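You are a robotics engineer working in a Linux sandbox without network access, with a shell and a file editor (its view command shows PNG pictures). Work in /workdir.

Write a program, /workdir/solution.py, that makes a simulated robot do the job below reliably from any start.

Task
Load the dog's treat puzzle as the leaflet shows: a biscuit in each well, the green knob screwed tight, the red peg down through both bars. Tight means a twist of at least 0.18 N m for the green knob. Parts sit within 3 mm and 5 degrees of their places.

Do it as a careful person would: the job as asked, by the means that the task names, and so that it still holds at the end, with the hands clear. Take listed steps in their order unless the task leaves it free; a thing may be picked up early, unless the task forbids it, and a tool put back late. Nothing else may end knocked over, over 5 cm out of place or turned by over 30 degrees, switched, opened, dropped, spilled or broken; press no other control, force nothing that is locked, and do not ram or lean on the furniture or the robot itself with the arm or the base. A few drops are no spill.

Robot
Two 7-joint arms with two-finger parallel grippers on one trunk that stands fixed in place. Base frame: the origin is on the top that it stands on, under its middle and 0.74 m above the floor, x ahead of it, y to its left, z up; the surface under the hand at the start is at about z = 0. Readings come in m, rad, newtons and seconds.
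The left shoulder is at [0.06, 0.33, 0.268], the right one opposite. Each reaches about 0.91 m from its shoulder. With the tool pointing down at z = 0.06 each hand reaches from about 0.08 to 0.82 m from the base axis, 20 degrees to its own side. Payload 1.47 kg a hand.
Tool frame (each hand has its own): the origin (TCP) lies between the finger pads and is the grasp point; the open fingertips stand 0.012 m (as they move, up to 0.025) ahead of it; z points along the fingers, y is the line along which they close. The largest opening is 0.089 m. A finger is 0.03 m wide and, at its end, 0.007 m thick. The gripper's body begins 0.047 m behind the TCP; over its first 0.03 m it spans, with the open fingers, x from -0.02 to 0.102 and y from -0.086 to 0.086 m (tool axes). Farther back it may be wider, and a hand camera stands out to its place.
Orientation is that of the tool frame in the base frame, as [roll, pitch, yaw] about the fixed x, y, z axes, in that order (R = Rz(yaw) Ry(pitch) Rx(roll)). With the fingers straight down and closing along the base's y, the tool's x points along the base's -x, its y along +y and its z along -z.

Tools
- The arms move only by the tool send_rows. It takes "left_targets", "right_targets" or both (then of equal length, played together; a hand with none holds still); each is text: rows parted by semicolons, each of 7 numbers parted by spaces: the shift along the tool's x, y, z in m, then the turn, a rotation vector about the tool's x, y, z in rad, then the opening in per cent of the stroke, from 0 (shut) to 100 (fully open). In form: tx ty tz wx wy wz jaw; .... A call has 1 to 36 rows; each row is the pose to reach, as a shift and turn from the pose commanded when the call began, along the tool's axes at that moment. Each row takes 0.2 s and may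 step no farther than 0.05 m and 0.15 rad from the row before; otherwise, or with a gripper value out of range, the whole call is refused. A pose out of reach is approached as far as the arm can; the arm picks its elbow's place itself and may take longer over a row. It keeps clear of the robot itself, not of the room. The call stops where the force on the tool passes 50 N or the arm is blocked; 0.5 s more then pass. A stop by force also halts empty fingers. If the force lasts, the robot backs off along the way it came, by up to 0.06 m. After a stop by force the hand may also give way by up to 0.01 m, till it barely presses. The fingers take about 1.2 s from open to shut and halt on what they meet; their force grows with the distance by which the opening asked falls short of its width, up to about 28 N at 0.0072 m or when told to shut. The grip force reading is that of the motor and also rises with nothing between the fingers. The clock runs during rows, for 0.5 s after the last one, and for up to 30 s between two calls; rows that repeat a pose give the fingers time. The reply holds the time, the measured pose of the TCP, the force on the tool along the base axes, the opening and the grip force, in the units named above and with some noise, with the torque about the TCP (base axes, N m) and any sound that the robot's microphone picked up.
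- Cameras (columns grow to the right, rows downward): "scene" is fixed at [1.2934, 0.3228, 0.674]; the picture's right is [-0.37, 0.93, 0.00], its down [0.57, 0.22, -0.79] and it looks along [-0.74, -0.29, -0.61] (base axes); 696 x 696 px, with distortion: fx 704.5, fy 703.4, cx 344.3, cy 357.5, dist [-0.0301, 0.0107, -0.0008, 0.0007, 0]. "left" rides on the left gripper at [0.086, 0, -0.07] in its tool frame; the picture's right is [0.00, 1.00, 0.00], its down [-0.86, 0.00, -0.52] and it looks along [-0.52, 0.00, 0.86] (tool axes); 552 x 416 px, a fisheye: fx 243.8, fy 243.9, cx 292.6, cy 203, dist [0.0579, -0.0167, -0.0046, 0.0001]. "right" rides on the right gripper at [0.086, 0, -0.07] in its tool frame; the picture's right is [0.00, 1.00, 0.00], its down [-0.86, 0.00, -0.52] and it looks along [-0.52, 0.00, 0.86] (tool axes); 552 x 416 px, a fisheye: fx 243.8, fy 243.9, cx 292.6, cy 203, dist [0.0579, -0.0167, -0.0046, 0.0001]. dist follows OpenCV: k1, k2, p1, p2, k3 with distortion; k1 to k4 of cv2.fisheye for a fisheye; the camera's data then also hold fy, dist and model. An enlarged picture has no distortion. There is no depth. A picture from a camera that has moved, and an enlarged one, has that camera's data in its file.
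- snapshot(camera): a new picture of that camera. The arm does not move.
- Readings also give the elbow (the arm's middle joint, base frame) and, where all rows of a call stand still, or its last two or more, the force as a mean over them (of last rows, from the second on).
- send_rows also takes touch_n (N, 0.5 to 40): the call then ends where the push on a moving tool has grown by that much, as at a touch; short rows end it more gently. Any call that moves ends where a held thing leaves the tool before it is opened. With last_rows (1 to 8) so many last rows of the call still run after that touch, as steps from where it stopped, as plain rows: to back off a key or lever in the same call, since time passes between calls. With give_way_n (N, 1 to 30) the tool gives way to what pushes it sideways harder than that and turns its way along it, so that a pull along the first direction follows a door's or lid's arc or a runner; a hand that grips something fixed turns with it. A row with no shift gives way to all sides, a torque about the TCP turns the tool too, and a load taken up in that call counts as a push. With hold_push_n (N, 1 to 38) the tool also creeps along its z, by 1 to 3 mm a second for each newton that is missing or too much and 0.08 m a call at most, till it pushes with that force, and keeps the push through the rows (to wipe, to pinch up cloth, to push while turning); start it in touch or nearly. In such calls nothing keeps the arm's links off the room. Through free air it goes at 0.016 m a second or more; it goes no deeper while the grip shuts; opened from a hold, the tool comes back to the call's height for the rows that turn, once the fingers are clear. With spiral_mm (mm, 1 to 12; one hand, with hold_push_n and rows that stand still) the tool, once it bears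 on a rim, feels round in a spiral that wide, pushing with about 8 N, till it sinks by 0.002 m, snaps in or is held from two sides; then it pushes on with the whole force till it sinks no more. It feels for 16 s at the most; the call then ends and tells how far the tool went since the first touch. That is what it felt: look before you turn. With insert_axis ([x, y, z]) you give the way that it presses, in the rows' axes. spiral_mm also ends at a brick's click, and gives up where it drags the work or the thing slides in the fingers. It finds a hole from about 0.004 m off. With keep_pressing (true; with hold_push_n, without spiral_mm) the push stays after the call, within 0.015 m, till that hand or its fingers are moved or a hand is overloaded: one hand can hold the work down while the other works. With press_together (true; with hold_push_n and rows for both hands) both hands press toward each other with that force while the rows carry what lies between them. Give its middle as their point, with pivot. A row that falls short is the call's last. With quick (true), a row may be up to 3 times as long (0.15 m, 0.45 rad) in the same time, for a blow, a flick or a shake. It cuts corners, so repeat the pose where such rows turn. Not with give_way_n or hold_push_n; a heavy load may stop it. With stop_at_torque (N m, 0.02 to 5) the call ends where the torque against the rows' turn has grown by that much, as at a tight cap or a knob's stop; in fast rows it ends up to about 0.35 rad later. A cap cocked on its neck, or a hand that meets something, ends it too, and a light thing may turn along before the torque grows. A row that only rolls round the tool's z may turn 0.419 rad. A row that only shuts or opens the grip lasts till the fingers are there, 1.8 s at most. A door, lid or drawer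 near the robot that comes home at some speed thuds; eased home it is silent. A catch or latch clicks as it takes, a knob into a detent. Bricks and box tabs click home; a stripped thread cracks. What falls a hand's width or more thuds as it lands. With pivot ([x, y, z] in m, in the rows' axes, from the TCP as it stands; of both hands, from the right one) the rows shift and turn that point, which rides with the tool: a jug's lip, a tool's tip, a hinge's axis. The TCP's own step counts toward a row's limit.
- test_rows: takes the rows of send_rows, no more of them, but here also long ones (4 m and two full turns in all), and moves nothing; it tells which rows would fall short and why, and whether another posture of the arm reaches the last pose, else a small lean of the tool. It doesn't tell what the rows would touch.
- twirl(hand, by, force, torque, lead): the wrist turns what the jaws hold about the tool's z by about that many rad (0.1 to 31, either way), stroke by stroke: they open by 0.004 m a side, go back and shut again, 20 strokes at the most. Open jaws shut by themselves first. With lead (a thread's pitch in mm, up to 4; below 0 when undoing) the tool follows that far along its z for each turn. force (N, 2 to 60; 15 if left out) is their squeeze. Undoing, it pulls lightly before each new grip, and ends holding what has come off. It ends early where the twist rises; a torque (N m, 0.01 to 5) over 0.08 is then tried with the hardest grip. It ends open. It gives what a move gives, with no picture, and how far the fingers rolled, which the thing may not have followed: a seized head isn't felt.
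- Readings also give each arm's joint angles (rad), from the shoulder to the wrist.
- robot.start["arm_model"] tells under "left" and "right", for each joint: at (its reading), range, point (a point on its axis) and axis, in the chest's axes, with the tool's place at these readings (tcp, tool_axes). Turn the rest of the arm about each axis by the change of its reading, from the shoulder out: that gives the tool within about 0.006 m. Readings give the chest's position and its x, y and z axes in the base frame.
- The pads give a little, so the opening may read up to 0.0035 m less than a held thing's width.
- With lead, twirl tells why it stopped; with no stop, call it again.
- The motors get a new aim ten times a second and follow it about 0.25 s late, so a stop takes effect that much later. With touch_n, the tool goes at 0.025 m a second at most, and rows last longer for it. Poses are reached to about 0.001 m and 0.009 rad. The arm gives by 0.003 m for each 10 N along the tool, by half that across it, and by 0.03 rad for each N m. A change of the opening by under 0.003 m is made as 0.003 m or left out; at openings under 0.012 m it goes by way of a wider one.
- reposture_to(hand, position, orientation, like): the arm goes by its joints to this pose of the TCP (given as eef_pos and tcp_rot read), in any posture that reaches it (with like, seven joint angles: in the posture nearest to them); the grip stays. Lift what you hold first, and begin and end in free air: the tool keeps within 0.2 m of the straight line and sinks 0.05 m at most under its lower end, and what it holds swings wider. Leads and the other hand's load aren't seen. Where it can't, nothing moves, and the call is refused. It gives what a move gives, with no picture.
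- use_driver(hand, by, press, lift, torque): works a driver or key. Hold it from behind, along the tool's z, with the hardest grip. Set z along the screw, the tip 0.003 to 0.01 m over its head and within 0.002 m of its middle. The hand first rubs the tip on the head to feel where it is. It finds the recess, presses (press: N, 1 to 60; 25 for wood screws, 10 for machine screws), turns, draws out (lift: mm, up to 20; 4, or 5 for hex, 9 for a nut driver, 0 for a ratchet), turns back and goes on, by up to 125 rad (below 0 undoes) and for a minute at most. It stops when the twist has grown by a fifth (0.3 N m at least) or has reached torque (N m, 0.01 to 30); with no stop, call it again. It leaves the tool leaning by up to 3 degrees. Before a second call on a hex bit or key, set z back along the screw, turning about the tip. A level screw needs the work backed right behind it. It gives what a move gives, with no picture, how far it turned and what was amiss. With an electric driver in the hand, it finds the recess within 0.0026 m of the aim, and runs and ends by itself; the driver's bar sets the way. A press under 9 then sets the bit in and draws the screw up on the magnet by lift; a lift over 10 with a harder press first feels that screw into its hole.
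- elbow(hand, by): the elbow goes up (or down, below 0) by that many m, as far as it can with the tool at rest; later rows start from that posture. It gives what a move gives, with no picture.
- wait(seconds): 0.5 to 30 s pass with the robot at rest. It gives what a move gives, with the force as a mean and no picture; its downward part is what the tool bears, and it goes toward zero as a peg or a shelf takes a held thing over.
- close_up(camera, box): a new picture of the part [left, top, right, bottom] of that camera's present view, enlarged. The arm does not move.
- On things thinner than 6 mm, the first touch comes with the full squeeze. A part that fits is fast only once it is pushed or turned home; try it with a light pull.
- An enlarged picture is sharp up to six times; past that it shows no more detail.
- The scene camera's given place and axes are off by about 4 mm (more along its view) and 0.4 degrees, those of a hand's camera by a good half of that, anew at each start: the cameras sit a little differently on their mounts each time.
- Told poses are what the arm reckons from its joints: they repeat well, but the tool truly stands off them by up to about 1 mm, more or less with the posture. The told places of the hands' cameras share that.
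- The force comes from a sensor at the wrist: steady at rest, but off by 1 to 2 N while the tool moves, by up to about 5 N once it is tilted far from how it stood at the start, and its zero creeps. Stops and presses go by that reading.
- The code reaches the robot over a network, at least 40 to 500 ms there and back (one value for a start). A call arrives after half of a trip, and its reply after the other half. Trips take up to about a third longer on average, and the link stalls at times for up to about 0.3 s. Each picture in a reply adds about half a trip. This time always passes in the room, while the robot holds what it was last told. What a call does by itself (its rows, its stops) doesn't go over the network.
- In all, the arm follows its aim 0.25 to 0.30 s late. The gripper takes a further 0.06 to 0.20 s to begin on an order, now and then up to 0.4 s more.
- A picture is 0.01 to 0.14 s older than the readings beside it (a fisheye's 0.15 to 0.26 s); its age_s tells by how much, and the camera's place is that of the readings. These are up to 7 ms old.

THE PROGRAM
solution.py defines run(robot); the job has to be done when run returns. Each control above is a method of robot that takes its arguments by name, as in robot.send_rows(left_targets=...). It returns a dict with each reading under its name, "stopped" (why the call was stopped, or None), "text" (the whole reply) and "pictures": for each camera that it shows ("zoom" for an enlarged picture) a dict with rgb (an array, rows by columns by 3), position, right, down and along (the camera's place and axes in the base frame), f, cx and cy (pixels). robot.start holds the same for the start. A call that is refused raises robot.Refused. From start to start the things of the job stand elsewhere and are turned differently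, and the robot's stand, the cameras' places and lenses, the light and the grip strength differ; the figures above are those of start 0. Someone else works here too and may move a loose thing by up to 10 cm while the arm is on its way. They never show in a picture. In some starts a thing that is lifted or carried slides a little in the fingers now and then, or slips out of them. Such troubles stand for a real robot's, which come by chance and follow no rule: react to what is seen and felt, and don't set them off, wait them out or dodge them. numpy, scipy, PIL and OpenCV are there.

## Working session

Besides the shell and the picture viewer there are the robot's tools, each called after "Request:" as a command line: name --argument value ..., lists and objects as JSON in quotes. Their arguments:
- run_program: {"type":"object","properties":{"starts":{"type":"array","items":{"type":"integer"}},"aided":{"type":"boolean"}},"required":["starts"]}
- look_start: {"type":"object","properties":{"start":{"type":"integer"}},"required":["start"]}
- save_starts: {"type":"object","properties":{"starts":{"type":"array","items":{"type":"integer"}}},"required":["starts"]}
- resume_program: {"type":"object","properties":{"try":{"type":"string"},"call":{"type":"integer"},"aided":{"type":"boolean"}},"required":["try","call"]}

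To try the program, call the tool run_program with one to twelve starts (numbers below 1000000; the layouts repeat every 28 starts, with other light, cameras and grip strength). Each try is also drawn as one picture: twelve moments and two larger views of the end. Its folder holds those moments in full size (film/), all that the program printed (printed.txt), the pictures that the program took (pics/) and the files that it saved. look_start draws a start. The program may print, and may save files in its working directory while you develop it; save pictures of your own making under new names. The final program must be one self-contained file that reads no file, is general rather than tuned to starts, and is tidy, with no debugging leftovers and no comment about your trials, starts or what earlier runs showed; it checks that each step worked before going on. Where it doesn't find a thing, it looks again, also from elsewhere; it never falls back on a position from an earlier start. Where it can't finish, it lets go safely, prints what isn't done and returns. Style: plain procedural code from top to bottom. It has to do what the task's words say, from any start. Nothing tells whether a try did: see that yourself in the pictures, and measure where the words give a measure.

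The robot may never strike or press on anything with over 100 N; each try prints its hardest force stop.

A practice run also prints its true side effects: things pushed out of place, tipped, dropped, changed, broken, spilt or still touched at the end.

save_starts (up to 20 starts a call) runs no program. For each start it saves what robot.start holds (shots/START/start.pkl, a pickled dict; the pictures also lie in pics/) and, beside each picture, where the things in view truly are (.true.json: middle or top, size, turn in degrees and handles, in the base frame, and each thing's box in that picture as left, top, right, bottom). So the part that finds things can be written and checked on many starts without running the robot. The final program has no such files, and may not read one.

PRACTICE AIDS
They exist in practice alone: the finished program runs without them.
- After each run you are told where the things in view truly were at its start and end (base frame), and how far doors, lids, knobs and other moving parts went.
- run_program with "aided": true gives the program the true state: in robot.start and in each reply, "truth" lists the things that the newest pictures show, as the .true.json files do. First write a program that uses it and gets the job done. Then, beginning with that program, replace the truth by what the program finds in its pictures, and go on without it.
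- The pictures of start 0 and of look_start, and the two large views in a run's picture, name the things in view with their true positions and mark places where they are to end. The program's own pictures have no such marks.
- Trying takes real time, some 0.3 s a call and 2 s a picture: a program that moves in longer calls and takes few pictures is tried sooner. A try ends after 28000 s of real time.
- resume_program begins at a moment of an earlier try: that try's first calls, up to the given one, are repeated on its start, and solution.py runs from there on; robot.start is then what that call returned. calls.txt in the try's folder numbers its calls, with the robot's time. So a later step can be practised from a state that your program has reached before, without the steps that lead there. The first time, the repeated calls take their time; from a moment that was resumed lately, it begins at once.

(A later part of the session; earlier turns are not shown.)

View /workdir/w/m.png

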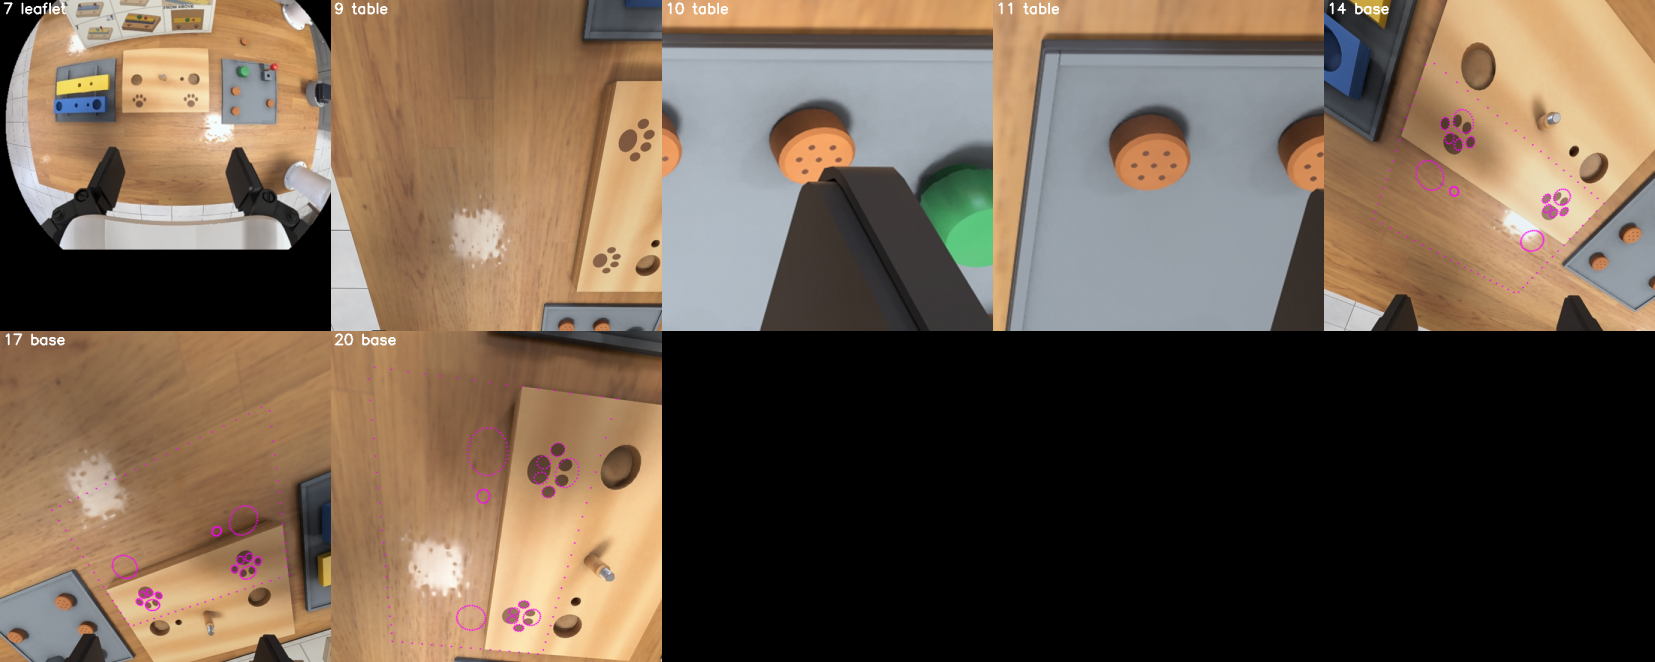

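```bash
cd /workdir; ls; ls w; wc -l w/[a-f]_*.py; cat w/a_head.py w/b_vision.py
```

```text
__pycache__
pics
runs
shots
solution.py
start0
w
a_head.py
b_vision.py
build.sh
c_motion.py
d_look.py
dev.py
e_hand.py
f_steps.py
geo.py
lay.py
lg.sh
lib0.py
m.png
m2.png
mont.py
ov.py
p1.py
res.py
slips.py
sub.py
t1.py
t10.py
t11.py
t12.py
t2.py
t3.py
t4.py
t5.py
t6.py
t7.py
t8.py
t9.py
v0.py
why.py
x1.py
x2.py
x3.npy
x3.py
x4.py
xr.py
  253 w/a_head.py
  177 w/b_vision.py
  169 w/c_motion.py
  224 w/d_look.py
  217 w/e_hand.py
  211 w/f_steps.py
 1251 total
"""Load the dog's treat puzzle with the left arm, guided by its hand camera.

Poses are 4 x 4 matrices in the robot's base frame; lengths are in metres.
The z axis of a part points up when it is in place, and the x axis of the
puzzle's base and of its bars points to the peg hole.
"""
from functools import lru_cache

import cv2
import numpy as np
from scipy.ndimage import gaussian_filter, gaussian_filter1d, maximum_filter
from scipy.optimize import least_squares
from scipy.spatial.transform import Rotation

# The parts. A part's origin is the middle of its top face; the peg's is the middle of its head.
BASE_SIZE = (0.24, 0.18, 0.038)
STUD_HEIGHT = 0.046
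WELL_X, WELL_RADIUS, WELL_DEPTH = 0.078, 0.016, 0.015
HOLE_X, HOLE_RADIUS, PIVOT_RADIUS = 0.046, 0.00535, 0.0066
BAR_LENGTH = 0.21
WIDTH = {"blue bar": 0.046, "yellow bar": 0.046, "biscuit": 0.026, "knob": 0.034, "peg": 0.02}
HEIGHT = {"blue bar": 0.02, "yellow bar": 0.012, "biscuit": 0.013, "knob": 0.025, "peg": 0.022}
SHAFT_WIDTH, SHAFT_LENGTH = 0.0091, 0.044
THREAD_PITCH, KNOB_TORQUE = 1.25, 0.3
BARS = ("blue bar", "yellow bar")
BISCUITS = ("biscuit 1", "biscuit 2", "biscuit 3", "biscuit 4")

# The board for the small parts with the peg's holder, the longer tray for the bars, and the leaflet's sloping panel.
BOARD_WIDTH, BOARD_TOP, RIM_TOP = 0.2, 0.006, 0.009
HOLDER_PLACE, HOLDER_WIDTH = (0.05, 0.055), 0.028
TRAY_LENGTH = 0.25
LEAFLET_WIDTH, LEAFLET_LENGTH, LEAFLET_SLOPE = 0.42, 0.3, np.pi / 3

# The robot.
SHOULDER = np.array([0.06, 0.33, 0.268])
STROKE = 0.0888
HOVER = 0.045

# The robot's readings, aim, camera and grip; the poses of the things, as they were last seen.
state = {}
seen = {}


class Trouble(Exception):
    """A step did not go as planned."""


def kind_of(name):
    return name.rstrip(" 1234")


# ---------------------------------------------------------------- poses

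def frame(position, axes=np.eye(3)):
    pose = np.eye(4)
    pose[:3, :3], pose[:3, 3] = axes, position
    return pose


def shift(x=0.0, y=0.0, z=0.0):
    return frame([x, y, z])


def turn(x=0.0, y=0.0, z=0.0):
    return frame([0, 0, 0], Rotation.from_rotvec([x, y, z]).as_matrix())


def nudge(values):
    return shift(*values[:3]) @ turn(*values[3:6])


def inverse(pose):
    return np.linalg.inv(pose)


def apply(pose, points):
    return np.asarray(points, float) @ pose[:3, :3].T + pose[:3, 3]


def heading(pose):
    return np.arctan2(pose[1, 0], pose[0, 0])


def tilt(pose):
    return np.arccos(np.clip(abs(pose[2, 2]), 0, 1))


def wrap(angle):
    return (angle + np.pi) % (2 * np.pi) - np.pi


def apart(first, second):
    return np.linalg.norm(first[:3, 3] - second[:3, 3])


def turn_between(first, second):
    return Rotation.from_matrix(first[:3, :3].T @ second[:3, :3]).as_rotvec()


def hand_pose(position, yaw, lean=0.0):
    """Fingers down and the camera's side toward yaw; a positive lean tips the fingers that way."""
    return frame(position) @ turn(z=yaw) @ turn(x=np.pi) @ turn(y=lean)


# ---------------------------------------------------------------- shapes

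def block(pose, size, rounding=0.0):
    """A box, with its edges along z rounded; full rounding makes it a cylinder."""
    return pose, np.array(size) / 2, rounding


def cylinder(pose, width, low, high):
    return block(pose @ shift(z=(low + high) / 2), [width, width, high - low], width / 2)


def distance(points, blocks):
    """Signed distance from each point to the nearest of the blocks."""
    nearest = np.full(np.shape(points)[:-1], 1.0)
    for pose, half, rounding in blocks:
        over = np.abs(apply(inverse(pose), points)) - half + [rounding, rounding, 0]
        flat = np.linalg.norm(np.maximum(over[..., :2], 0), axis=-1) + np.minimum(over[..., :2].max(-1), 0) - rounding
        high = over[..., 2]
        nearest = np.minimum(nearest, np.hypot(np.maximum(flat, 0), np.maximum(high, 0)) + np.minimum(np.maximum(flat, high), 0))
    return nearest


def fingertip(gap):
    """How far the fingertips stand ahead of the TCP; the fingers swing on links."""
    return np.sqrt(0.055 ** 2 - (gap / 2 - 0.0089) ** 2) - 0.030


def hand_blocks(gap):
    tip, inner = fingertip(gap), gap / 2
    blocks = [block(shift(z=-0.101), [0.06, 0.104, 0.108]), block(shift(-0.043, 0, -0.1), [0.026, 0.04, 0.04]),
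              block(shift(0.091, 0, -0.083), [0.036, 0.028, 0.036]), block(shift(0.056, 0, -0.11), [0.05, 0.012, 0.036]),
              cylinder(np.eye(4), 0.09, -0.3, -0.15)]
    for side in (-1, 1):
        blocks += [block(shift(0, side * (inner + 0.00375), tip - 0.02), [0.032, 0.0075, 0.04]),
                   block(shift(0, side * (inner + 0.011), tip - 0.024), [0.016, 0.007, 0.032]),
                   block(shift(0, side * (inner + 0.01), tip - 0.058), [0.028, 0.018, 0.036]),
                   block(shift(0, side * (inner + 0.027), tip - 0.067) @ turn(x=-side * 0.75), [0.014, 0.056, 0.018])]
    return blocks


def solids(name):
    """The room that a thing takes up, as blocks about its origin."""
    kind, middle = kind_of(name), np.eye(4)
    if kind == "base":
        return [block(shift(z=-BASE_SIZE[2] / 2), BASE_SIZE), cylinder(middle, 0.01, 0, STUD_HEIGHT)]
    if kind in BARS:
        return [block(shift(z=-HEIGHT[kind] / 2), [BAR_LENGTH, WIDTH[kind], HEIGHT[kind]])]
    if kind == "peg":
        neck = -HEIGHT[kind] / 2
        return [cylinder(middle, WIDTH[kind], neck, -neck), cylinder(middle, SHAFT_WIDTH, neck - SHAFT_LENGTH, neck)]
    if kind == "board":
        rims = [block(turn(z=quarter * np.pi / 2) @ shift(BOARD_WIDTH / 2 - 0.003, 0, -RIM_TOP / 2), [0.006, BOARD_WIDTH, RIM_TOP])
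                for quarter in range(4)]
        return rims + [block(shift(*HOLDER_PLACE, HOLDER_WIDTH / 2 - RIM_TOP), [HOLDER_WIDTH] * 3)]
    if kind == "leaflet":
        panel = turn(x=-LEAFLET_SLOPE) @ shift(y=-LEAFLET_LENGTH / 2)
        return [block(panel, [LEAFLET_WIDTH + 0.008, LEAFLET_LENGTH + 0.008, 0.012]),
                block(shift(0, -0.096, -0.003), [LEAFLET_WIDTH + 0.006, 0.196, 0.006])]
    return [cylinder(middle, WIDTH[kind], -HEIGHT[kind], 0)]


def placed(pose, blocks):
    return [(pose @ place, half, rounding) for place, half, rounding in blocks]


def skin(blocks):
    """Points all over the blocks' faces."""
    points = []
    for pose, half, rounding in blocks:
        spacing = np.clip(np.sort(half)[1] / 3, 0.003, 0.012)
        grid = np.stack(np.meshgrid(*[np.linspace(-h, h, int(2 * h / spacing) + 2) for h in half]), -1).reshape(-1, 3)
        depth = distance(grid, [(np.eye(4), half, rounding)])
        points.append(apply(pose, grid[(depth < 1e-6) & (depth > (-spacing if rounding else -1e-6))]))
    return np.vstack(points)


def box_corners(size, middle=(0, 0, 0)):
    return np.array([[x, y, z] for x in (-0.5, 0.5) for y in (-0.5, 0.5) for z in (-0.5, 0.5)]) * size + middle


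def ring(radius, z=0.0, x=0.0, y=0.0, radius_y=None, count=24):
    angles = np.linspace(0, 2 * np.pi, count, endpoint=False)
    return np.column_stack([x + radius * np.cos(angles), y + (radius_y or radius) * np.sin(angles), np.full(count, z)])


def resample(corners, count):
    """Evenly spaced points along a closed polygon."""
    loop = np.vstack([corners, corners[:1]])
    way = np.r_[0, np.cumsum(np.linalg.norm(np.diff(loop, axis=0), axis=1))]
    return np.column_stack([np.interp(np.linspace(0, way[-1], count, endpoint=False), way, column) for column in loop.T])


def rectangle(length, width):
    return resample(np.array([[-1, -1, 0], [1, -1, 0], [1, 1, 0], [-1, 1, 0]]) * [length / 2, width / 2, 0], 120)


def lathe(profile):
    return np.vstack([ring(radius, z, count=48) for radius, z in profile])


def outlines(kind):
    """What the camera sees of a thing: its convex bodies as point sets, the upper first, and the closed curves on its top."""
    wells = [ring(WELL_RADIUS, x=side * WELL_X, count=36) for side in (-1, 1)]
    peg_hole = ring(HOLE_RADIUS, x=HOLE_X)
    if kind == "base":
        paws = []
        for x in (-0.0701, 0.0701):
            paws.append(ring(0.01045, x=x, y=-0.0669, radius_y=0.0094))
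            paws += [ring(0.00445, x=x + dx, y=y, radius_y=0.0056, count=12)
                     for dx, y in ((-0.0152, -0.055), (-0.00565, -0.0462), (0.00565, -0.0462), (0.0152, -0.055))]
        return [box_corners(BASE_SIZE, [0, 0, -BASE_SIZE[2] / 2])], paws + wells + [peg_hole]
    if kind in BARS:
        body = box_corners([BAR_LENGTH, WIDTH[kind], HEIGHT[kind]], [0, 0, -HEIGHT[kind] / 2])
        return [body], [rectangle(BAR_LENGTH, WIDTH[kind])[::2], ring(PIVOT_RADIUS), peg_hole] + (wells if kind == "blue bar" else [])
    if kind == "biscuit":
        body = lathe([(0.0115, 0), (0.013, -0.0015), (0.013, -0.0115), (0.0115, -0.013)])
        return [body], [ring(0.0011, x=x, y=y, count=10) for x, y, _ in [*ring(0.007, count=6), (0, 0, 0)]]
    if kind == "knob":
        return [lathe([(0.014, 0), (0.0167, -0.0058), (0.0167, -0.015), (0.012, -0.025)])], [ring(0.014, count=48)]
    if kind == "peg":
        head = lathe([(0.004, 0.011), (0.01, 0.0065), (0.01, -0.0098), (0.0085, -0.0113)])
        return [head, lathe([(SHAFT_WIDTH / 2, -0.012), (SHAFT_WIDTH / 2, -0.052), (0.0028, -0.055)])], []
    if kind == "board":
        holder = box_corners([HOLDER_WIDTH, HOLDER_WIDTH, HOLDER_WIDTH - BOARD_TOP], [*HOLDER_PLACE, 0.008])
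        return [holder, box_corners([BOARD_WIDTH, BOARD_WIDTH, RIM_TOP], [0, 0, -RIM_TOP / 2])], []
    return [apply(turn(x=-LEAFLET_SLOPE), box_corners([LEAFLET_WIDTH, LEAFLET_LENGTH, 0.002], [0, -LEAFLET_LENGTH / 2, 0]))], []


def pattern(kind):
    """How a thing is picked out in a picture: flat curves, what fills them, the chart's cell, the curves' margin, their period."""
    if kind == "base":
        return outlines(kind)[1][:10], "marks", 0.002, 0.003, 2 * np.pi
    if kind in BARS:
        return [rectangle(BAR_LENGTH, WIDTH[kind])], kind.split()[0], 0.002, 0.005, np.pi
    if kind == "biscuit":
        return outlines(kind)[1], "dots", 0.0005, 0.001, np.pi / 3
    if kind == "brown spot":
        return [ring(0.0135)], "brown", 0.001, 0.004, 0.01
    if kind == "knob":
        return [ring(0.0175)], "green", 0.001, 0.005, 0.01
    if kind == "peg":
        return [ring(0.0115)], "red", 0.001, 0.005, 0.01
    if kind == "board":
        return [rectangle(BOARD_WIDTH, BOARD_WIDTH)], "grey", 0.002, 0.006, np.pi / 2
    if kind == "tray":
        return [rectangle(TRAY_LENGTH, BOARD_WIDTH)], "grey", 0.002, 0.006, np.pi
    return [np.linspace([LEAFLET_WIDTH / 2, 0, 0], [-LEAFLET_WIDTH / 2, 0, 0], 100)], "grey", 0.003, 0.006, 2 * np.pi


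# ---------------------------------------------------------------- pictures

def told_frame(picture):
    return frame(picture["position"], np.column_stack([picture["right"], picture["down"], picture["along"]]))


def project(picture, points):
    x, y, z = np.moveaxis(apply(inverse(picture["frame"]), points), -1, 0)
    if picture.get("model") == "fisheye":
        radius = np.maximum(np.hypot(x, y), 1e-9)
        angle = np.arctan2(radius, z)
        scale = angle * np.polyval([*picture["dist"][::-1], 1], angle ** 2) / radius
    else:
        scale = 1 / np.maximum(z, 1e-3)
    return np.stack([picture["cx"] + picture["f"] * x * scale, picture["cy"] + picture["f"] * y * scale], -1)


def sample(picture, pixels):
    """The colours at a grid of pixels, and which of these lie inside the picture."""
    height, width = picture["rgb"].shape[:2]
    pixels = np.clip(pixels, -9, 9999).astype(np.float32)
    colours = cv2.remap(picture["rgb"].astype(np.float32), pixels[..., 0], pixels[..., 1], cv2.INTER_LINEAR,
                        borderMode=cv2.BORDER_REPLICATE)
    return colours, ((pixels >= 0) & (pixels <= [width - 1, height - 1])).all(-1)


def ramp(values, low, high):
    return np.clip((values - low) / (high - low), 0, 1)


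def darkness(colours, size):
    """How much darker than their surroundings the spots of up to that many pixels are."""
    grey = cv2.GaussianBlur(colours[..., 0], (0, 0), 0.7) + 5
    return 1 - grey / cv2.morphologyEx(grey, cv2.MORPH_CLOSE, np.ones((int(size) | 1,) * 2, np.uint8))


def likeness(colours, surface, cell):
    """From 0 to 1, how much each place of a picture looks like that kind of surface."""
    if surface == "marks":
        return ramp(darkness(colours, 0.04 / cell), 0.1, 0.3)
    if surface == "dots":
        return ramp(darkness(colours, 0.004 / cell), 0.03, 0.2)
    red, green, blue = np.moveaxis(np.log(colours + 8), -1, 0)
    if surface == "brown":
        return 3 * ramp(red - green, 0.25, 0.85)
    if surface == "blue":
        return ramp(blue - red, 0.3, 0.55) * ramp(blue - green, 0.05, 0.15)
    if surface == "yellow":
        return ramp((green - blue) - 2 * (red - green), 0.15, 0.4) * ramp(red - green, -0.25, -0.1)
    if surface == "green":
        return ramp(green - np.maximum(red, blue), 0.1, 0.3)
    if surface == "red":
        return ramp((red - green) - (green - blue), 0.35, 0.7)
    return ramp(red - blue, 0.5, 0.3)


def grain(rgb):
    """The slope that a picture's colours have where there is no edge."""
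    slopes = gaussian_filter(np.sqrt(rgb.astype(np.float32)), (0.7, 1, 0), order=(0, 1, 0))
    return max(np.median(np.linalg.norm(slopes, axis=2)), 0.02)


def visible(picture, places, blocks):
    """Which of the places the picture shows, with none of the blocks in front of them."""
    eye = picture["frame"][:3, 3]
    rays = places[:, None] + (eye - places)[:, None] * (np.linspace(0.12, 0.9, 40) ** 2)[None, :, None]
    return sample(picture, project(picture, places)[None])[1][0] & (distance(rays, blocks).min(1) > 0.0005)


def match(picture, kind, plane, half):
    """Slide and turn a thing's pattern over a plane of the picture; the good places as (score, pose), best first.

    The score is the likeness just inside the pattern's curves less that just outside them.
    """
    curves, surface, cell, margin, period = pattern(kind)
    points = np.vstack(curves)
    along = np.vstack([np.roll(curve, -1, 0) - np.roll(curve, 1, 0) for curve in curves])
    outward = np.cross(along, [0, 0, margin]) / np.linalg.norm(along, axis=1)[:, None]
    radius = np.linalg.norm(points, axis=1).max() + margin
    size = int(radius / cell) + 2
    steps = np.arange(-half - radius, half + radius, cell)
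    grid = np.stack([*np.meshgrid(steps, steps), np.zeros((len(steps),) * 2)], -1)
    colours, inside = sample(picture, project(picture, apply(plane, grid)))
    chart = cv2.GaussianBlur((likeness(colours, surface, cell) * inside).astype(np.float32), (0, 0), margin / cell / 2)
    best, best_yaw = np.full(chart.shape, -1.0), np.zeros(chart.shape)
    for yaw in np.arange(-period / 2, period / 2, 1.2 * margin / radius):
        kernel = np.zeros((2 * size + 1,) * 2, np.float32)
        for side in (-1, 1):
            columns, rows, _ = np.rint(apply(turn(z=yaw), points + side * outward) / cell + size).astype(int).T
            np.add.at(kernel, (rows, columns), -side / len(points))
        score = cv2.filter2D(chart, -1, kernel, borderType=cv2.BORDER_CONSTANT)
        best_yaw[score > best] = yaw
        best = np.maximum(best, score)
    peaks = np.argwhere((best == maximum_filter(best, int(0.036 / cell))) & (best > 0.3) & (np.abs(grid).max(-1) < half))
    places = [(best[r, c], plane @ shift(steps[c], steps[r]) @ turn(z=best_yaw[r, c])) for r, c in peaks]
    places = [place for place in places if visible(picture, apply(place[1], points[::4]), picture["screens"]).mean() > 0.6]
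    return sorted(places, key=lambda place: -place[0])


def find_edges(picture, kind, pose, reach):
    """The edges in the picture within reach of the thing's visible outline.

    Gives the outline's points on the thing, their normals and the edges in pixels, and the edges' strength.
    """
    bodies, curves = outlines(kind)
    for body in bodies:
        hull = cv2.convexHull(project(picture, apply(pose, body)).astype(np.float32), returnPoints=False)
        curves.append(resample(body[hull[:, 0]], 72))
    points = np.vstack(curves)
    along = np.vstack([np.roll(curve, -1, 0) - np.roll(curve, 1, 0) for curve in curves])
    places, eye = apply(pose, points), picture["frame"][:3, 3]
    pixels = project(picture, places)
    tangents = project(picture, apply(pose, points + 0.01 * along)) - pixels
    normals = tangents[:, ::-1] * [1, -1] / (np.linalg.norm(tangents, axis=1)[:, None] + 1e-12)
    offsets = np.linspace(-1, 1, 33) * max(2.5, reach * picture["f"] / np.linalg.norm(places - eye, axis=1).mean())
    colours, _ = sample(picture, pixels[:, None] + offsets[None, :, None] * normals[:, None])
    step = offsets[1] - offsets[0]
    slope = np.linalg.norm(gaussian_filter1d(np.sqrt(colours), max(1.0, 1.0 / step), axis=1, order=1), axis=2) / step
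    peak = (slope[:, 1:-1] * (1 - 0.5 * np.linspace(-1, 1, 31) ** 2)).argmax(1) + 1
    before, strength, after = (slope[np.arange(len(points)), peak + k] for k in (-1, 0, 1))
    offset = offsets[peak] + step * np.clip((before - after) / np.minimum(2 * (before - 2 * strength + after), -1e-9), -1, 1)
    keep = visible(picture, places, picture["cover"])
    if len(bodies) > 1:
        upper = pixels[-144:-72].astype(np.float32)
        keep[-72:] &= [cv2.pointPolygonTest(upper, pixel, True) < -1 for pixel in pixels[-72:].tolist()]
    return points[keep], normals[keep], (pixels + offset[:, None] * normals)[keep], strength[keep] / picture["grain"]


def edge_errors(picture, pose, edges):
    """How many pixels each edge lies off its outline."""
    points, normals, pixels, _ = edges
    return ((project(picture, apply(pose, points)) - pixels) * normals).sum(1)


def pixel_size(picture, pose):
    return apart(pose, picture["frame"]) / picture["f"]


def agreement(pictures, kind, pose, slack=0.0004):
    """The share of the thing's visible outline that lies on an edge, in the picture where it is least."""
    shares = []
    for picture in pictures:
        size = pixel_size(picture, pose)
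        edges = find_edges(picture, kind, pose, 2.5 * max(slack, size))
        good = (np.abs(edge_errors(picture, pose, edges)) < max(slack / size, 1)) * ramp(edges[3], 2, 4)
        shares.append(good.sum() / max(len(good), 30))
    return min(shares)


def fit(pictures, kind, guess, doubt, reach=0.003, axes=None):
    """Fit a thing's outline to the edges of the pictures; doubt is the leeway along and about its own axes, or those given."""
    doubt, values = np.array(doubt) + 1e-7, np.zeros(6)
    pivot = guess if axes is None else frame(guess[:3, 3], axes[:3, :3])

    def moved(values):
        return pivot @ nudge(values * doubt) @ inverse(pivot) @ guess

    for reach in np.geomspace(reach, 0.0006, 4):
        edges = [find_edges(picture, kind, moved(values), reach) for picture in pictures]
        weights = np.concatenate([ramp(found[3], 1.5, 5) for found in edges])

        def errors(trial):
            pose = moved(trial)
            off = [edge_errors(picture, pose, found) * pixel_size(picture, pose) for picture, found in zip(pictures, edges)]
            return np.r_[np.arcsinh(np.concatenate(off) / reach * 8) * weights, trial]

        values = least_squares(errors, values, loss="soft_l1", max_nfev=15).x
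    return moved(values)


def best_fit(pictures, kind, guesses, doubt, reach=0.003, axes=None):
    """The best of the fits from the likeliest guesses, and its agreement."""
    guesses = sorted(guesses, key=lambda guess: -agreement(pictures, kind, guess, reach / 2))[:4]
    fits = [fit(pictures, kind, guess, doubt, reach, axes) for guess in guesses]
    return max(((pose, agreement(pictures, kind, pose)) for pose in fits), key=lambda found: found[1])
```

```bash
cd /workdir; cat w/c_motion.py w/d_look.py
```

```text
# ---------------------------------------------------------------- moving

def note(reply):
    state["reading"] = reply
    return reply


def tool_pose(hand="left"):
    reading = state["reading"]
    return frame(reading[hand + "_eef_pos"], Rotation.from_euler("xyz", reading[hand + "_tcp_rot"]).as_matrix())


def bearing(pose):
    """The direction from the left shoulder; the wrist rolls nearly half a turn to either side of it."""
    return np.arctan2(pose[1, 3] - SHOULDER[1], pose[0, 3] - SHOULDER[0])


def stance(pose, hand="left"):
    """A hand's pose as position, swing away from straight down and a yaw that its wrist can roll to."""
    swing = Rotation.align_vectors([pose[:3, 2]], [[0, 0, -1]])[0].as_rotvec()
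    middle = bearing(pose) if hand == "left" else np.pi
    return np.r_[pose[:3, 3], swing, middle + wrap(heading(turn(*-swing) @ pose) - middle)]


def between(start, goal, pace, hand="left"):
    """The poses on the straight way from start to goal, at most pace apart."""
    first, last = stance(start, hand), stance(goal, hand)
    count = int(max(apart(start, goal) / pace, np.linalg.norm((last - first)[3:]) / 0.12)) + 1
    return [nudge(values) @ hand_pose([0, 0, 0], values[6]) for values in np.linspace(first, last, count + 1)[1:]]


def reachable(pose):
    """Whether the arm need neither stretch nor fold fully, the wrist's roll is in range and no such pose was missed before."""
    x, y, z = apply(inverse(pose @ shift(z=-0.247)), SHOULDER)
    missed = any(apart(pose, other) < 0.02 and np.linalg.norm(turn_between(pose, other)) < 0.1 for other in state["missed"])
    return 0.2 < np.hypot(np.hypot(x, y) - 0.076, z) < 0.638 and abs(stance(pose)[6] - bearing(pose)) < 2.6 and not missed


def obstacles(*ignored):
    blocks = [cylinder(np.eye(4), 0.11, 0, 0.9), cylinder(shift(*SHOULDER[:2]), 0.15, 0, 0.3)]
    for name, pose in seen.items():
        if name not in (*ignored, state["held"]):
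            blocks += placed(pose, solids(name))
    return blocks


@lru_cache(None)
def hand_skin(opening):
    return skin(hand_blocks(opening))


def room(pose, opening, *ignored):
    """How near the hand and its load would come to the other things."""
    points = hand_skin(round(opening, 3))
    if state["held"] and state["held"] not in ignored:
        points = np.vstack([points, skin(placed(state["grip"], solids(state["held"])))])
    return distance(apply(pose, points), obstacles(*ignored)).min()


def roomiest(choices, least, *ignored):
    """Of choices that begin (penalty, hand pose, opening), the reachable one with the most room less its penalty."""
    best, best_score, ample = None, -1.0, 0.006
    for choice in sorted(choices, key=lambda choice: choice[0]):
        penalty, pose, opening = choice[:3]
        if ample - penalty > best_score and reachable(pose) and reachable(shift(z=HOVER) @ pose):
            free = min(room(pose, opening, *ignored), ample)
            if free > least and free - penalty > best_score:
                best, best_score = choice, free - penalty
    return best


def play(robot, start, poses, opening, hand="left", **options):
    """Send the poses as rows, in as many calls as it takes; gives why the arm stopped, if it did."""
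    for first in range(0, len(poses), 24):
        part = poses[first:first + 24]
        rows = [[*apply(inverse(start), pose[:3, 3]), *turn_between(start, pose), 100 * opening / STROKE] for pose in part]
        text = ";".join(" ".join(f"{value:.5f}" for value in row) for row in rows)
        stopped = note(robot.send_rows(**{hand + "_targets": text}, **options))["stopped"]
        if stopped:
            return stopped
        start = part[-1]
    return None


def move(robot, *corners, pace=0.04, **options):
    """Move the left hand through the corners; tells whether a touch ended the move.

    The joints have some slack, so only half of the error that is left is taken as an error of the aim.
    """
    corners = [state["aim"], *corners]
    poses = [pose for start, goal in zip(corners, corners[1:]) for pose in between(start, goal, pace)]
    stopped = play(robot, corners[0], poses, state["opening"], **options)
    state["aim"] = now = tool_pose()
    if stopped and "as was asked" not in stopped:
        raise Trouble("the arm stopped: " + stopped)
    error = np.r_[apply(inverse(now), corners[-1][:3, 3]), turn_between(now, corners[-1])]
    if not stopped and np.abs(error[:3]).max() < 0.002 and np.abs(error[3:]).max() < 0.02:
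        state["aim"] = now @ nudge(error / 2)
    return bool(stopped)


def arrived(goal):
    return apart(tool_pose(), goal) < 0.003 and np.linalg.norm(turn_between(tool_pose(), goal)) < 0.03


def cross(robot, goal):
    """Go to the goal at the lowest height that is clear."""
    for height in (0, 0.13, 0.17, 0.22, 0.28, 0.36):
        start, end = (shift(z=max(height - pose[2, 3], 0)) @ pose for pose in (state["aim"], goal))
        if all(room(pose, state["opening"]) > 0.012 for pose in between(start, end, 0.015)[:-1]):
            break
    move(robot, *[corner for corner in (start, end) if min(apart(corner, state["aim"]), apart(corner, goal)) > 0], goal)


def untwist(robot):
    """In free air, bring the arm into the posture with its elbow up and outward, from which it reaches the whole table."""
    cross(robot, hand_pose([0.58, 0.27, 0.33], 0))
    reading = state["reading"]
    note(robot.reposture_to(hand="left", position=list(reading["left_eef_pos"]), orientation=list(reading["left_tcp_rot"]),
                            like=[-0.6, 0.55, 0.8, 1.6, -0.45, 1.4, 0.3]))
    state["aim"] = tool_pose()


def travel(robot, goal):
    """Go to the goal; if a joint is near its end there, come again in a better posture."""
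    for first in (True, False, False):
        cross(robot, goal)
        twisted = np.abs(state["reading"]["left_joint angles"][0:5:2]).max() > 2.9
        if first and (twisted or "at its end" in state["reading"]["text"]):
            untwist(robot)
        elif arrived(goal):
            return
    state["missed"].append(goal)
    raise Trouble("the arm does not reach its goal")


def settle(robot, goal):
    """Bring the hand's load as near to its place at the goal as the joints allow."""
    for _ in range(4):
        move(robot, goal, goal, goal)
        if np.linalg.norm((tool_pose() @ state["grip"] - goal @ state["grip"])[:2, 3]) < 0.0004:
            return


def lower(robot, goal, pace=0.004, force=4):
    """Go down to the goal, or until something is touched; gives how far above the goal the hand has ended."""
    move(robot, goal, pace=pace, touch_n=force)
    return tool_pose()[2, 3] - goal[2, 3]


def rise(robot, height=HOVER):
    move(robot, shift(z=height) @ state["aim"], pace=0.015)


def set_jaws(robot, opening):
    state["opening"] = opening
    move(robot, state["aim"])
    return state["reading"]["left_finger_gap"]


def park_right_arm(robot):
    start = tool_pose("right")
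    corners = [start, shift(z=0.4 - start[2, 3]) @ start, hand_pose([0.2, -0.4, 0.42], np.pi), hand_pose([0.12, -0.58, 0.42], np.pi - 0.8)]
    poses = [pose for first, last in zip(corners, corners[1:]) for pose in between(first, last, 0.045, "right")]
    play(robot, start, poses, STROKE, "right")
    if apart(tool_pose("right"), corners[-1]) > 0.08:
        raise Trouble("the right arm does not get out of the way")


# ---------------------------------------------------------------- looking

def prepared(picture, name):
    """The picture with its camera's true pose, with all that may hide the named thing in it, and with the tall ones of these."""
    hand = placed(tool_pose(), hand_blocks(state["reading"]["left_finger_gap"]))
    if state["held"] not in (None, name):
        hand += placed(tool_pose() @ state["grip"], solids(state["held"]))
    return {**picture, "frame": told_frame(picture) @ state["correction"], "grain": grain(picture["rgb"]),
            "cover": hand + obstacles(name), "screens": hand + obstacles(name, *(seen.keys() - {"leaflet"}))}


def look(robot, name, places):
    """An enlarged picture of the places from the hand camera; for a measurement the arm first comes to rest."""
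    if name != "table":
        note(robot.wait(seconds=0.8))
    lens = {**state["lens"], "frame": tool_pose() @ state["mount"] @ state["correction"]}
    pixels, size = project(lens, places), np.array(lens["rgb"].shape[1::-1])
    low = np.clip(pixels.min(0), 0, size - 40).astype(int)
    high = np.clip(pixels.max(0), low + 40, size).astype(int)
    picture = prepared(robot.close_up(camera="left", box=[*low.tolist(), *high.tolist()])["pictures"]["zoom"], name)
    dbg("look", name, "f", picture["f"]); PICS.append((len(DEV), name, picture))
    return picture


def surroundings(name, pose, margin):
    """Points round a thing that take in the margin."""
    corners = np.vstack(outlines(kind_of(name))[0])
    return apply(pose, box_corners(np.ptp(corners, axis=0) + [2 * margin, 2 * margin, 0], (corners.min(0) + corners.max(0)) / 2))


def viewpoints(name, target, span, yaw=0.0, sides=(0.0,)):
    """Hand poses, side by side and near that yaw, from which the camera sees the target at that distance."""
    gaze = np.array([-0.28, 0, 0.96])
    choices = [(lean, more) for lean in (0, 0.3, -0.25, 0.55, -0.5, 0.8) for more in (0, 0.6, -0.6, 1.2, -1.2, 1.8, -1.8, 2.5, -2.5)]
    for lean, more in sorted(choices, key=lambda choice: abs(choice[0] - 0.1) + abs(choice[1])):
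        middle = hand_pose(target, yaw + more, lean) @ frame(-state["mount"][:3, 3] - span * gaze)
        poses = [middle @ shift(y=side) for side in sides]
        rays = [np.linspace(target, (pose @ state["mount"])[:3, 3], 20)[5:] for pose in poses]
        if all(reachable(pose) and room(pose, state["opening"]) > 0.02 for pose in poses) and distance(np.array(rays), obstacles(name)).min() > 0:
            return sorted(poses, key=lambda pose: apart(pose, state["aim"]))
    return []


def find_leaflet(robot):
    """Find the leaflet, which stands beside the work, from above its top edge."""
    for x in (0.55, 0.42, 0.62):
        travel(robot, hand_pose([x, 0.12, 0.33], -np.pi / 2, 0.45))
        picture = prepared(robot.snapshot(camera="left")["pictures"]["left"], "leaflet")
        guesses = [pose @ shift(x=along) for _, pose in match(picture, "leaflet", shift(0.6, -0.1, 0.005), 0.22)[:3] for along in (-0.03, 0, 0.03)]
        if guesses:
            pose, share = best_fit([picture], "leaflet", guesses, [0.03, 0.01, 0.002, 0.005, 0, 0.05], 0.02)
            dbg("leaflet", pose @ shift(y=-0.0965), share); PICS.append((len(DEV), "leaflet", picture))
            if share > 0.5:
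                seen["leaflet"] = pose
                return


def usual_height(kind):
    return {"base": BASE_SIZE[2], "board": RIM_TOP, "biscuit": 0.016, "knob": 0.025, "peg": 0.025}.get(kind, 0.028)


def raised(picture, pose, height):
    """Where the puzzle is in the line of sight to a place, what is seen there lies on top of the puzzle."""
    ray = np.linspace(picture["frame"][:3, 3], pose[:3, 3], 200)
    blocks = [piece for name in ("base", *state["mounted"]) if name in seen for piece in placed(seen[name], solids(name))]
    hits = ray[distance(ray, blocks) < 0]
    return frame(ray[np.abs(ray[:, 2] - hits[0, 2] - height).argmin()], pose[:3, :3]) if len(hits) else pose


def scan(robot, spot):
    """Note the things round a spot of the table that are not yet known."""
    picture = look(robot, "table", ring(0.17, 0.02, *spot))
    for name in ("base", "board", *BARS, "knob", "peg"):
        if name in seen or name == state["held"]:
            continue
        for score, pose in match(picture, name, shift(*spot, usual_height(name)), 0.2)[:2]:
            dbg("scan", name, score, pose)
            if name == "board":
                if any(other > score - 0.05 for other, _ in match(picture, "tray", pose, 0.05)):
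                    continue
                pose, _ = best_fit([picture], name, [pose @ turn(z=k * np.pi / 2) for k in range(4)], [0.01, 0.01, 0, 0, 0, 0.05], 0.006)
                score = min(score, agreement([picture], name, pose, 0.001))
                dbg("board", score, pose, [s for s, _ in match(picture, "tray", pose, 0.05)])
            if score > 0.55:
                remember(name, pose if name in ("base", "board") else raised(picture, pose, HEIGHT[name]))
                break
    wells = [seen["base"] @ well(owner, side) for owner, side in state["filled"] if "base" in seen]
    for score, pose in match(picture, "brown spot", shift(*spot, usual_height("biscuit")), 0.2):
        pose = raised(picture, pose, HEIGHT["biscuit"])
        taken = wells + [seen[name] for name in BISCUITS if name in seen]
        free = [name for name in BISCUITS[len(state["filled"]):] if name not in seen and name != state["held"]]
        if 0.45 < score < 1.7 and free and all(np.linalg.norm((pose - other)[:2, 3]) > 0.024 for other in taken):
            dots = match(look(robot, "table", apply(pose, ring(0.035))), "biscuit", pose, 0.01)
            dbg("scan", free[0], score, pose, [d[0] for d in dots])
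            if dots and dots[0][0] > 0.4:
                seen[free[0]] = dots[0][1]


def search(robot, *names):
    """Look over the table until the named things are found; if need be, twice more from other sides."""
    for yaw, offset in ((0.0, 0.0), (-1.0, 0.05), (1.0, -0.05)):
        spots = [np.array(spot) + offset for spot in
                 ((0.25, 0.15), (0.27, 0.0), (0.25, -0.15), (0.56, -0.01), (0.56, 0.2), (0.84, 0.0), (0.8, 0.2))]
        while spots and not all(name in seen for name in names):
            spots.sort(key=lambda spot: np.linalg.norm(spot - state["aim"][:2, 3]))
            spot = spots.pop(0)
            for pose in viewpoints("table", [*spot, 0.02], 0.34, yaw):
                travel(robot, pose)
                scan(robot, spot)
    return all(name in seen for name in names)


def seat(name):
    """Where a part belongs, in the frame of the puzzle's base."""
    stack = HEIGHT["blue bar"] + HEIGHT["yellow bar"]
    return {"blue bar": shift(z=HEIGHT["blue bar"]), "yellow bar": shift(z=stack), "knob": shift(z=stack + HEIGHT["knob"]),
            "peg": shift(HOLE_X, 0, stack + HEIGHT["peg"] / 2)}[name]


def remember(name, pose):
    """Note a thing's pose; what is mounted on the base goes with it."""
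    seen[name] = pose
    if name == "base":
        seen.update({part: pose @ seat(part) for part in state["mounted"]})


def crossing(pictures, places):
    """The point nearest to the rays from each picture's camera through its place."""
    rays = [place[:3, 3] - picture["frame"][:3, 3] for picture, place in zip(pictures, places)]
    across = [np.eye(3) - np.outer(ray, ray) / (ray @ ray) for ray in rays]
    return np.linalg.solve(sum(across), sum(plane @ place[:3, 3] for plane, place in zip(across, places)))


def measure(pictures, name):
    """A thing's pose from two pictures of it, and how well it fits them."""
    kind, last = kind_of(name), seen[name]
    found = [match(picture, kind, frame(last[:3, 3]), 0.035 if kind == "biscuit" else 0.06) for picture in pictures]
    dbg("measure", name, [["%.2f" % f[0] for f in places[:3]] for places in found])
    if not all(found):
        return last, 0.0
    places = [min((pose for score, pose in each if score > 0.7 * each[0][0]), key=lambda pose: apart(pose, last)) for each in found]
    guess = frame(crossing(pictures, places), places[0][:3, :3])
    if kind == "base":
        return best_fit(pictures, kind, [shift(z=BASE_SIZE[2] - last[2, 3]) @ places[0]], [0.005, 0.005, 0, 0, 0, 0.05], 0.004)
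    if kind in BARS:
        pose = fit(pictures, kind, guess @ shift(z=HEIGHT[kind] / 3), [0.01, 0.01, 0.01, 0, 0.1, 0.1], 0.008)
        pose, _ = best_fit(pictures, kind, [pose @ turn(x=roll) for roll in (0, -0.2, 0.2)], [0.003, 0.003, 0.003, 0.02, 0.02, 0.02])
        return best_fit(pictures, kind, [pose, pose @ turn(z=np.pi)], [0.001, 0.001, 0.001, 0.02, 0.01, 0.01], 0.001)
    if kind == "biscuit":
        return best_fit(pictures, kind, [guess], [0.002, 0.002, 0.002, 0.02, 0.02, 0.1], 0.001)
    if kind == "knob":
        return best_fit(pictures, kind, [guess @ shift(z=0.01)], [0.003, 0.003, 0.005, 0.01, 0.01, 0], 0.004)
    guesses = [guess @ turn(z=yaw) @ turn(y=1.45) for yaw in np.arange(0, 2 * np.pi, 0.1)]
    fits = [best_fit(pictures, kind, guesses, [0.003, 0.003, 0.003, 0.1, 0.1, 0], 0.004)]
    if guess[2, 3] > 0.035:
        fits.append(best_fit(pictures, kind, [guess], [0.003, 0.003, 0.003, 0.005, 0.005, 0]))
    return max(fits, key=lambda found: found[1])


def locate(robot, name):
    """Find a thing's pose from close by, searching the table for it if it is not where it was."""
    span, margin = (0.28, 0.03) if name in ("base", *BARS) else (0.18, 0.05 if name == "peg" else 0.03)
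    for yaw in (0.0, 0.8, -0.8, 0.0):
        if not search(robot, name):
            break
        pictures = []
        for pose in viewpoints(name, seen[name][:3, 3], span, yaw, (-0.2 * span, 0.2 * span)):
            travel(robot, pose)
            pictures.append(look(robot, name, surroundings(name, seen[name], margin)))
        pose, share = measure(pictures, name) if pictures else (None, 0)
        dbg("locate", name, pose, share); FITS.append((len(DEV), name, pose))
        if share > 0.45:
            remember(name, pose)
            return
        del seen[name]
    raise Trouble(f"cannot find the {kind_of(name)}")


def still_there(robot, name, places):
    """Check, from where the hand is, that a thing lies as it was last seen, and refine its pose."""
    kind, last = kind_of(name), seen[name]
    picture = look(robot, name, places)
    doubt = [0.002, 0.002, 0.001 if name in ("base", *BARS) else 0.0001, 0, 0, 0.02]
    pose, share = best_fit([picture], kind, [last], doubt, 0.001 if kind == "biscuit" else 0.003, np.eye(4))
    dbg("still", name, pose, share, "moved", apart(pose, last)); FITS.append((len(DEV), name, pose))
    if share > 0.45 and apart(pose, last) < 0.004:
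        remember(name, pose)
        return True
    return False


def calibrate(robot):
    """Find how the camera truly sits on the hand, from three views of the base."""
    marks = np.vstack(outlines("base")[1])[::6]
    doubt = np.array([0.003, 0.003, 0.004, 0.006, 0.006, 0.006, 0.05, 0.05, 0.0002, 0.001, 0.001, 0.2])
    for _ in range(3):
        if not search(robot, "base"):
            break
        views = []
        for hand in [hand for yaw in (-1.0, 1.2, 0.1) for hand in viewpoints("base", seen["base"][:3, 3], 0.25, yaw)]:
            travel(robot, hand)
            picture = look(robot, "base", surroundings("base", seen["base"], 0.01))
            guesses = [pose for _, pose in match(picture, "base", seen["base"], 0.04)[:1]]
            pose, share = best_fit([picture], "base", guesses or [seen["base"]], [0.01, 0.01, 0.01, 0.02, 0.02, 0.05], 0.005)
            dbg("calib view", pose, share); FITS.append((len(DEV), "base", pose))
            if share > 0.45:
                views.append((picture, project(picture, apply(pose, marks))))
        level = shift(*seen["base"][:2, 3], BASE_SIZE[2]) @ turn(z=heading(seen["base"]))

        def errors(values):
            correction, base = nudge(values[:6] * doubt[:6]), level @ nudge(values[6:] * doubt[6:])
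            off = [project({**picture, "frame": picture["frame"] @ correction}, apply(base, marks)) - pixels for picture, pixels in views]
            return np.r_[np.ravel(off), values]

        result = least_squares(errors, np.zeros(12))
        dbg("calib", np.round(result.x * doubt, 4), "rms", np.sqrt(np.mean(result.fun[:-12] ** 2)), np.abs(result.fun[:-12]).max())
        if len(views) == 3 and np.sqrt(np.mean(result.fun[:-12] ** 2)) < 1.5:
            state["correction"] = state["correction"] @ nudge(result.x[:6] * doubt[:6])
            remember("base", shift(z=-result.x[8] * doubt[8]) @ level @ shift(*result.x[6:9] * doubt[6:9]) @ turn(z=result.x[11] * doubt[11]))
            return
        del seen["base"]
    raise Trouble("cannot find the base of the puzzle")
```

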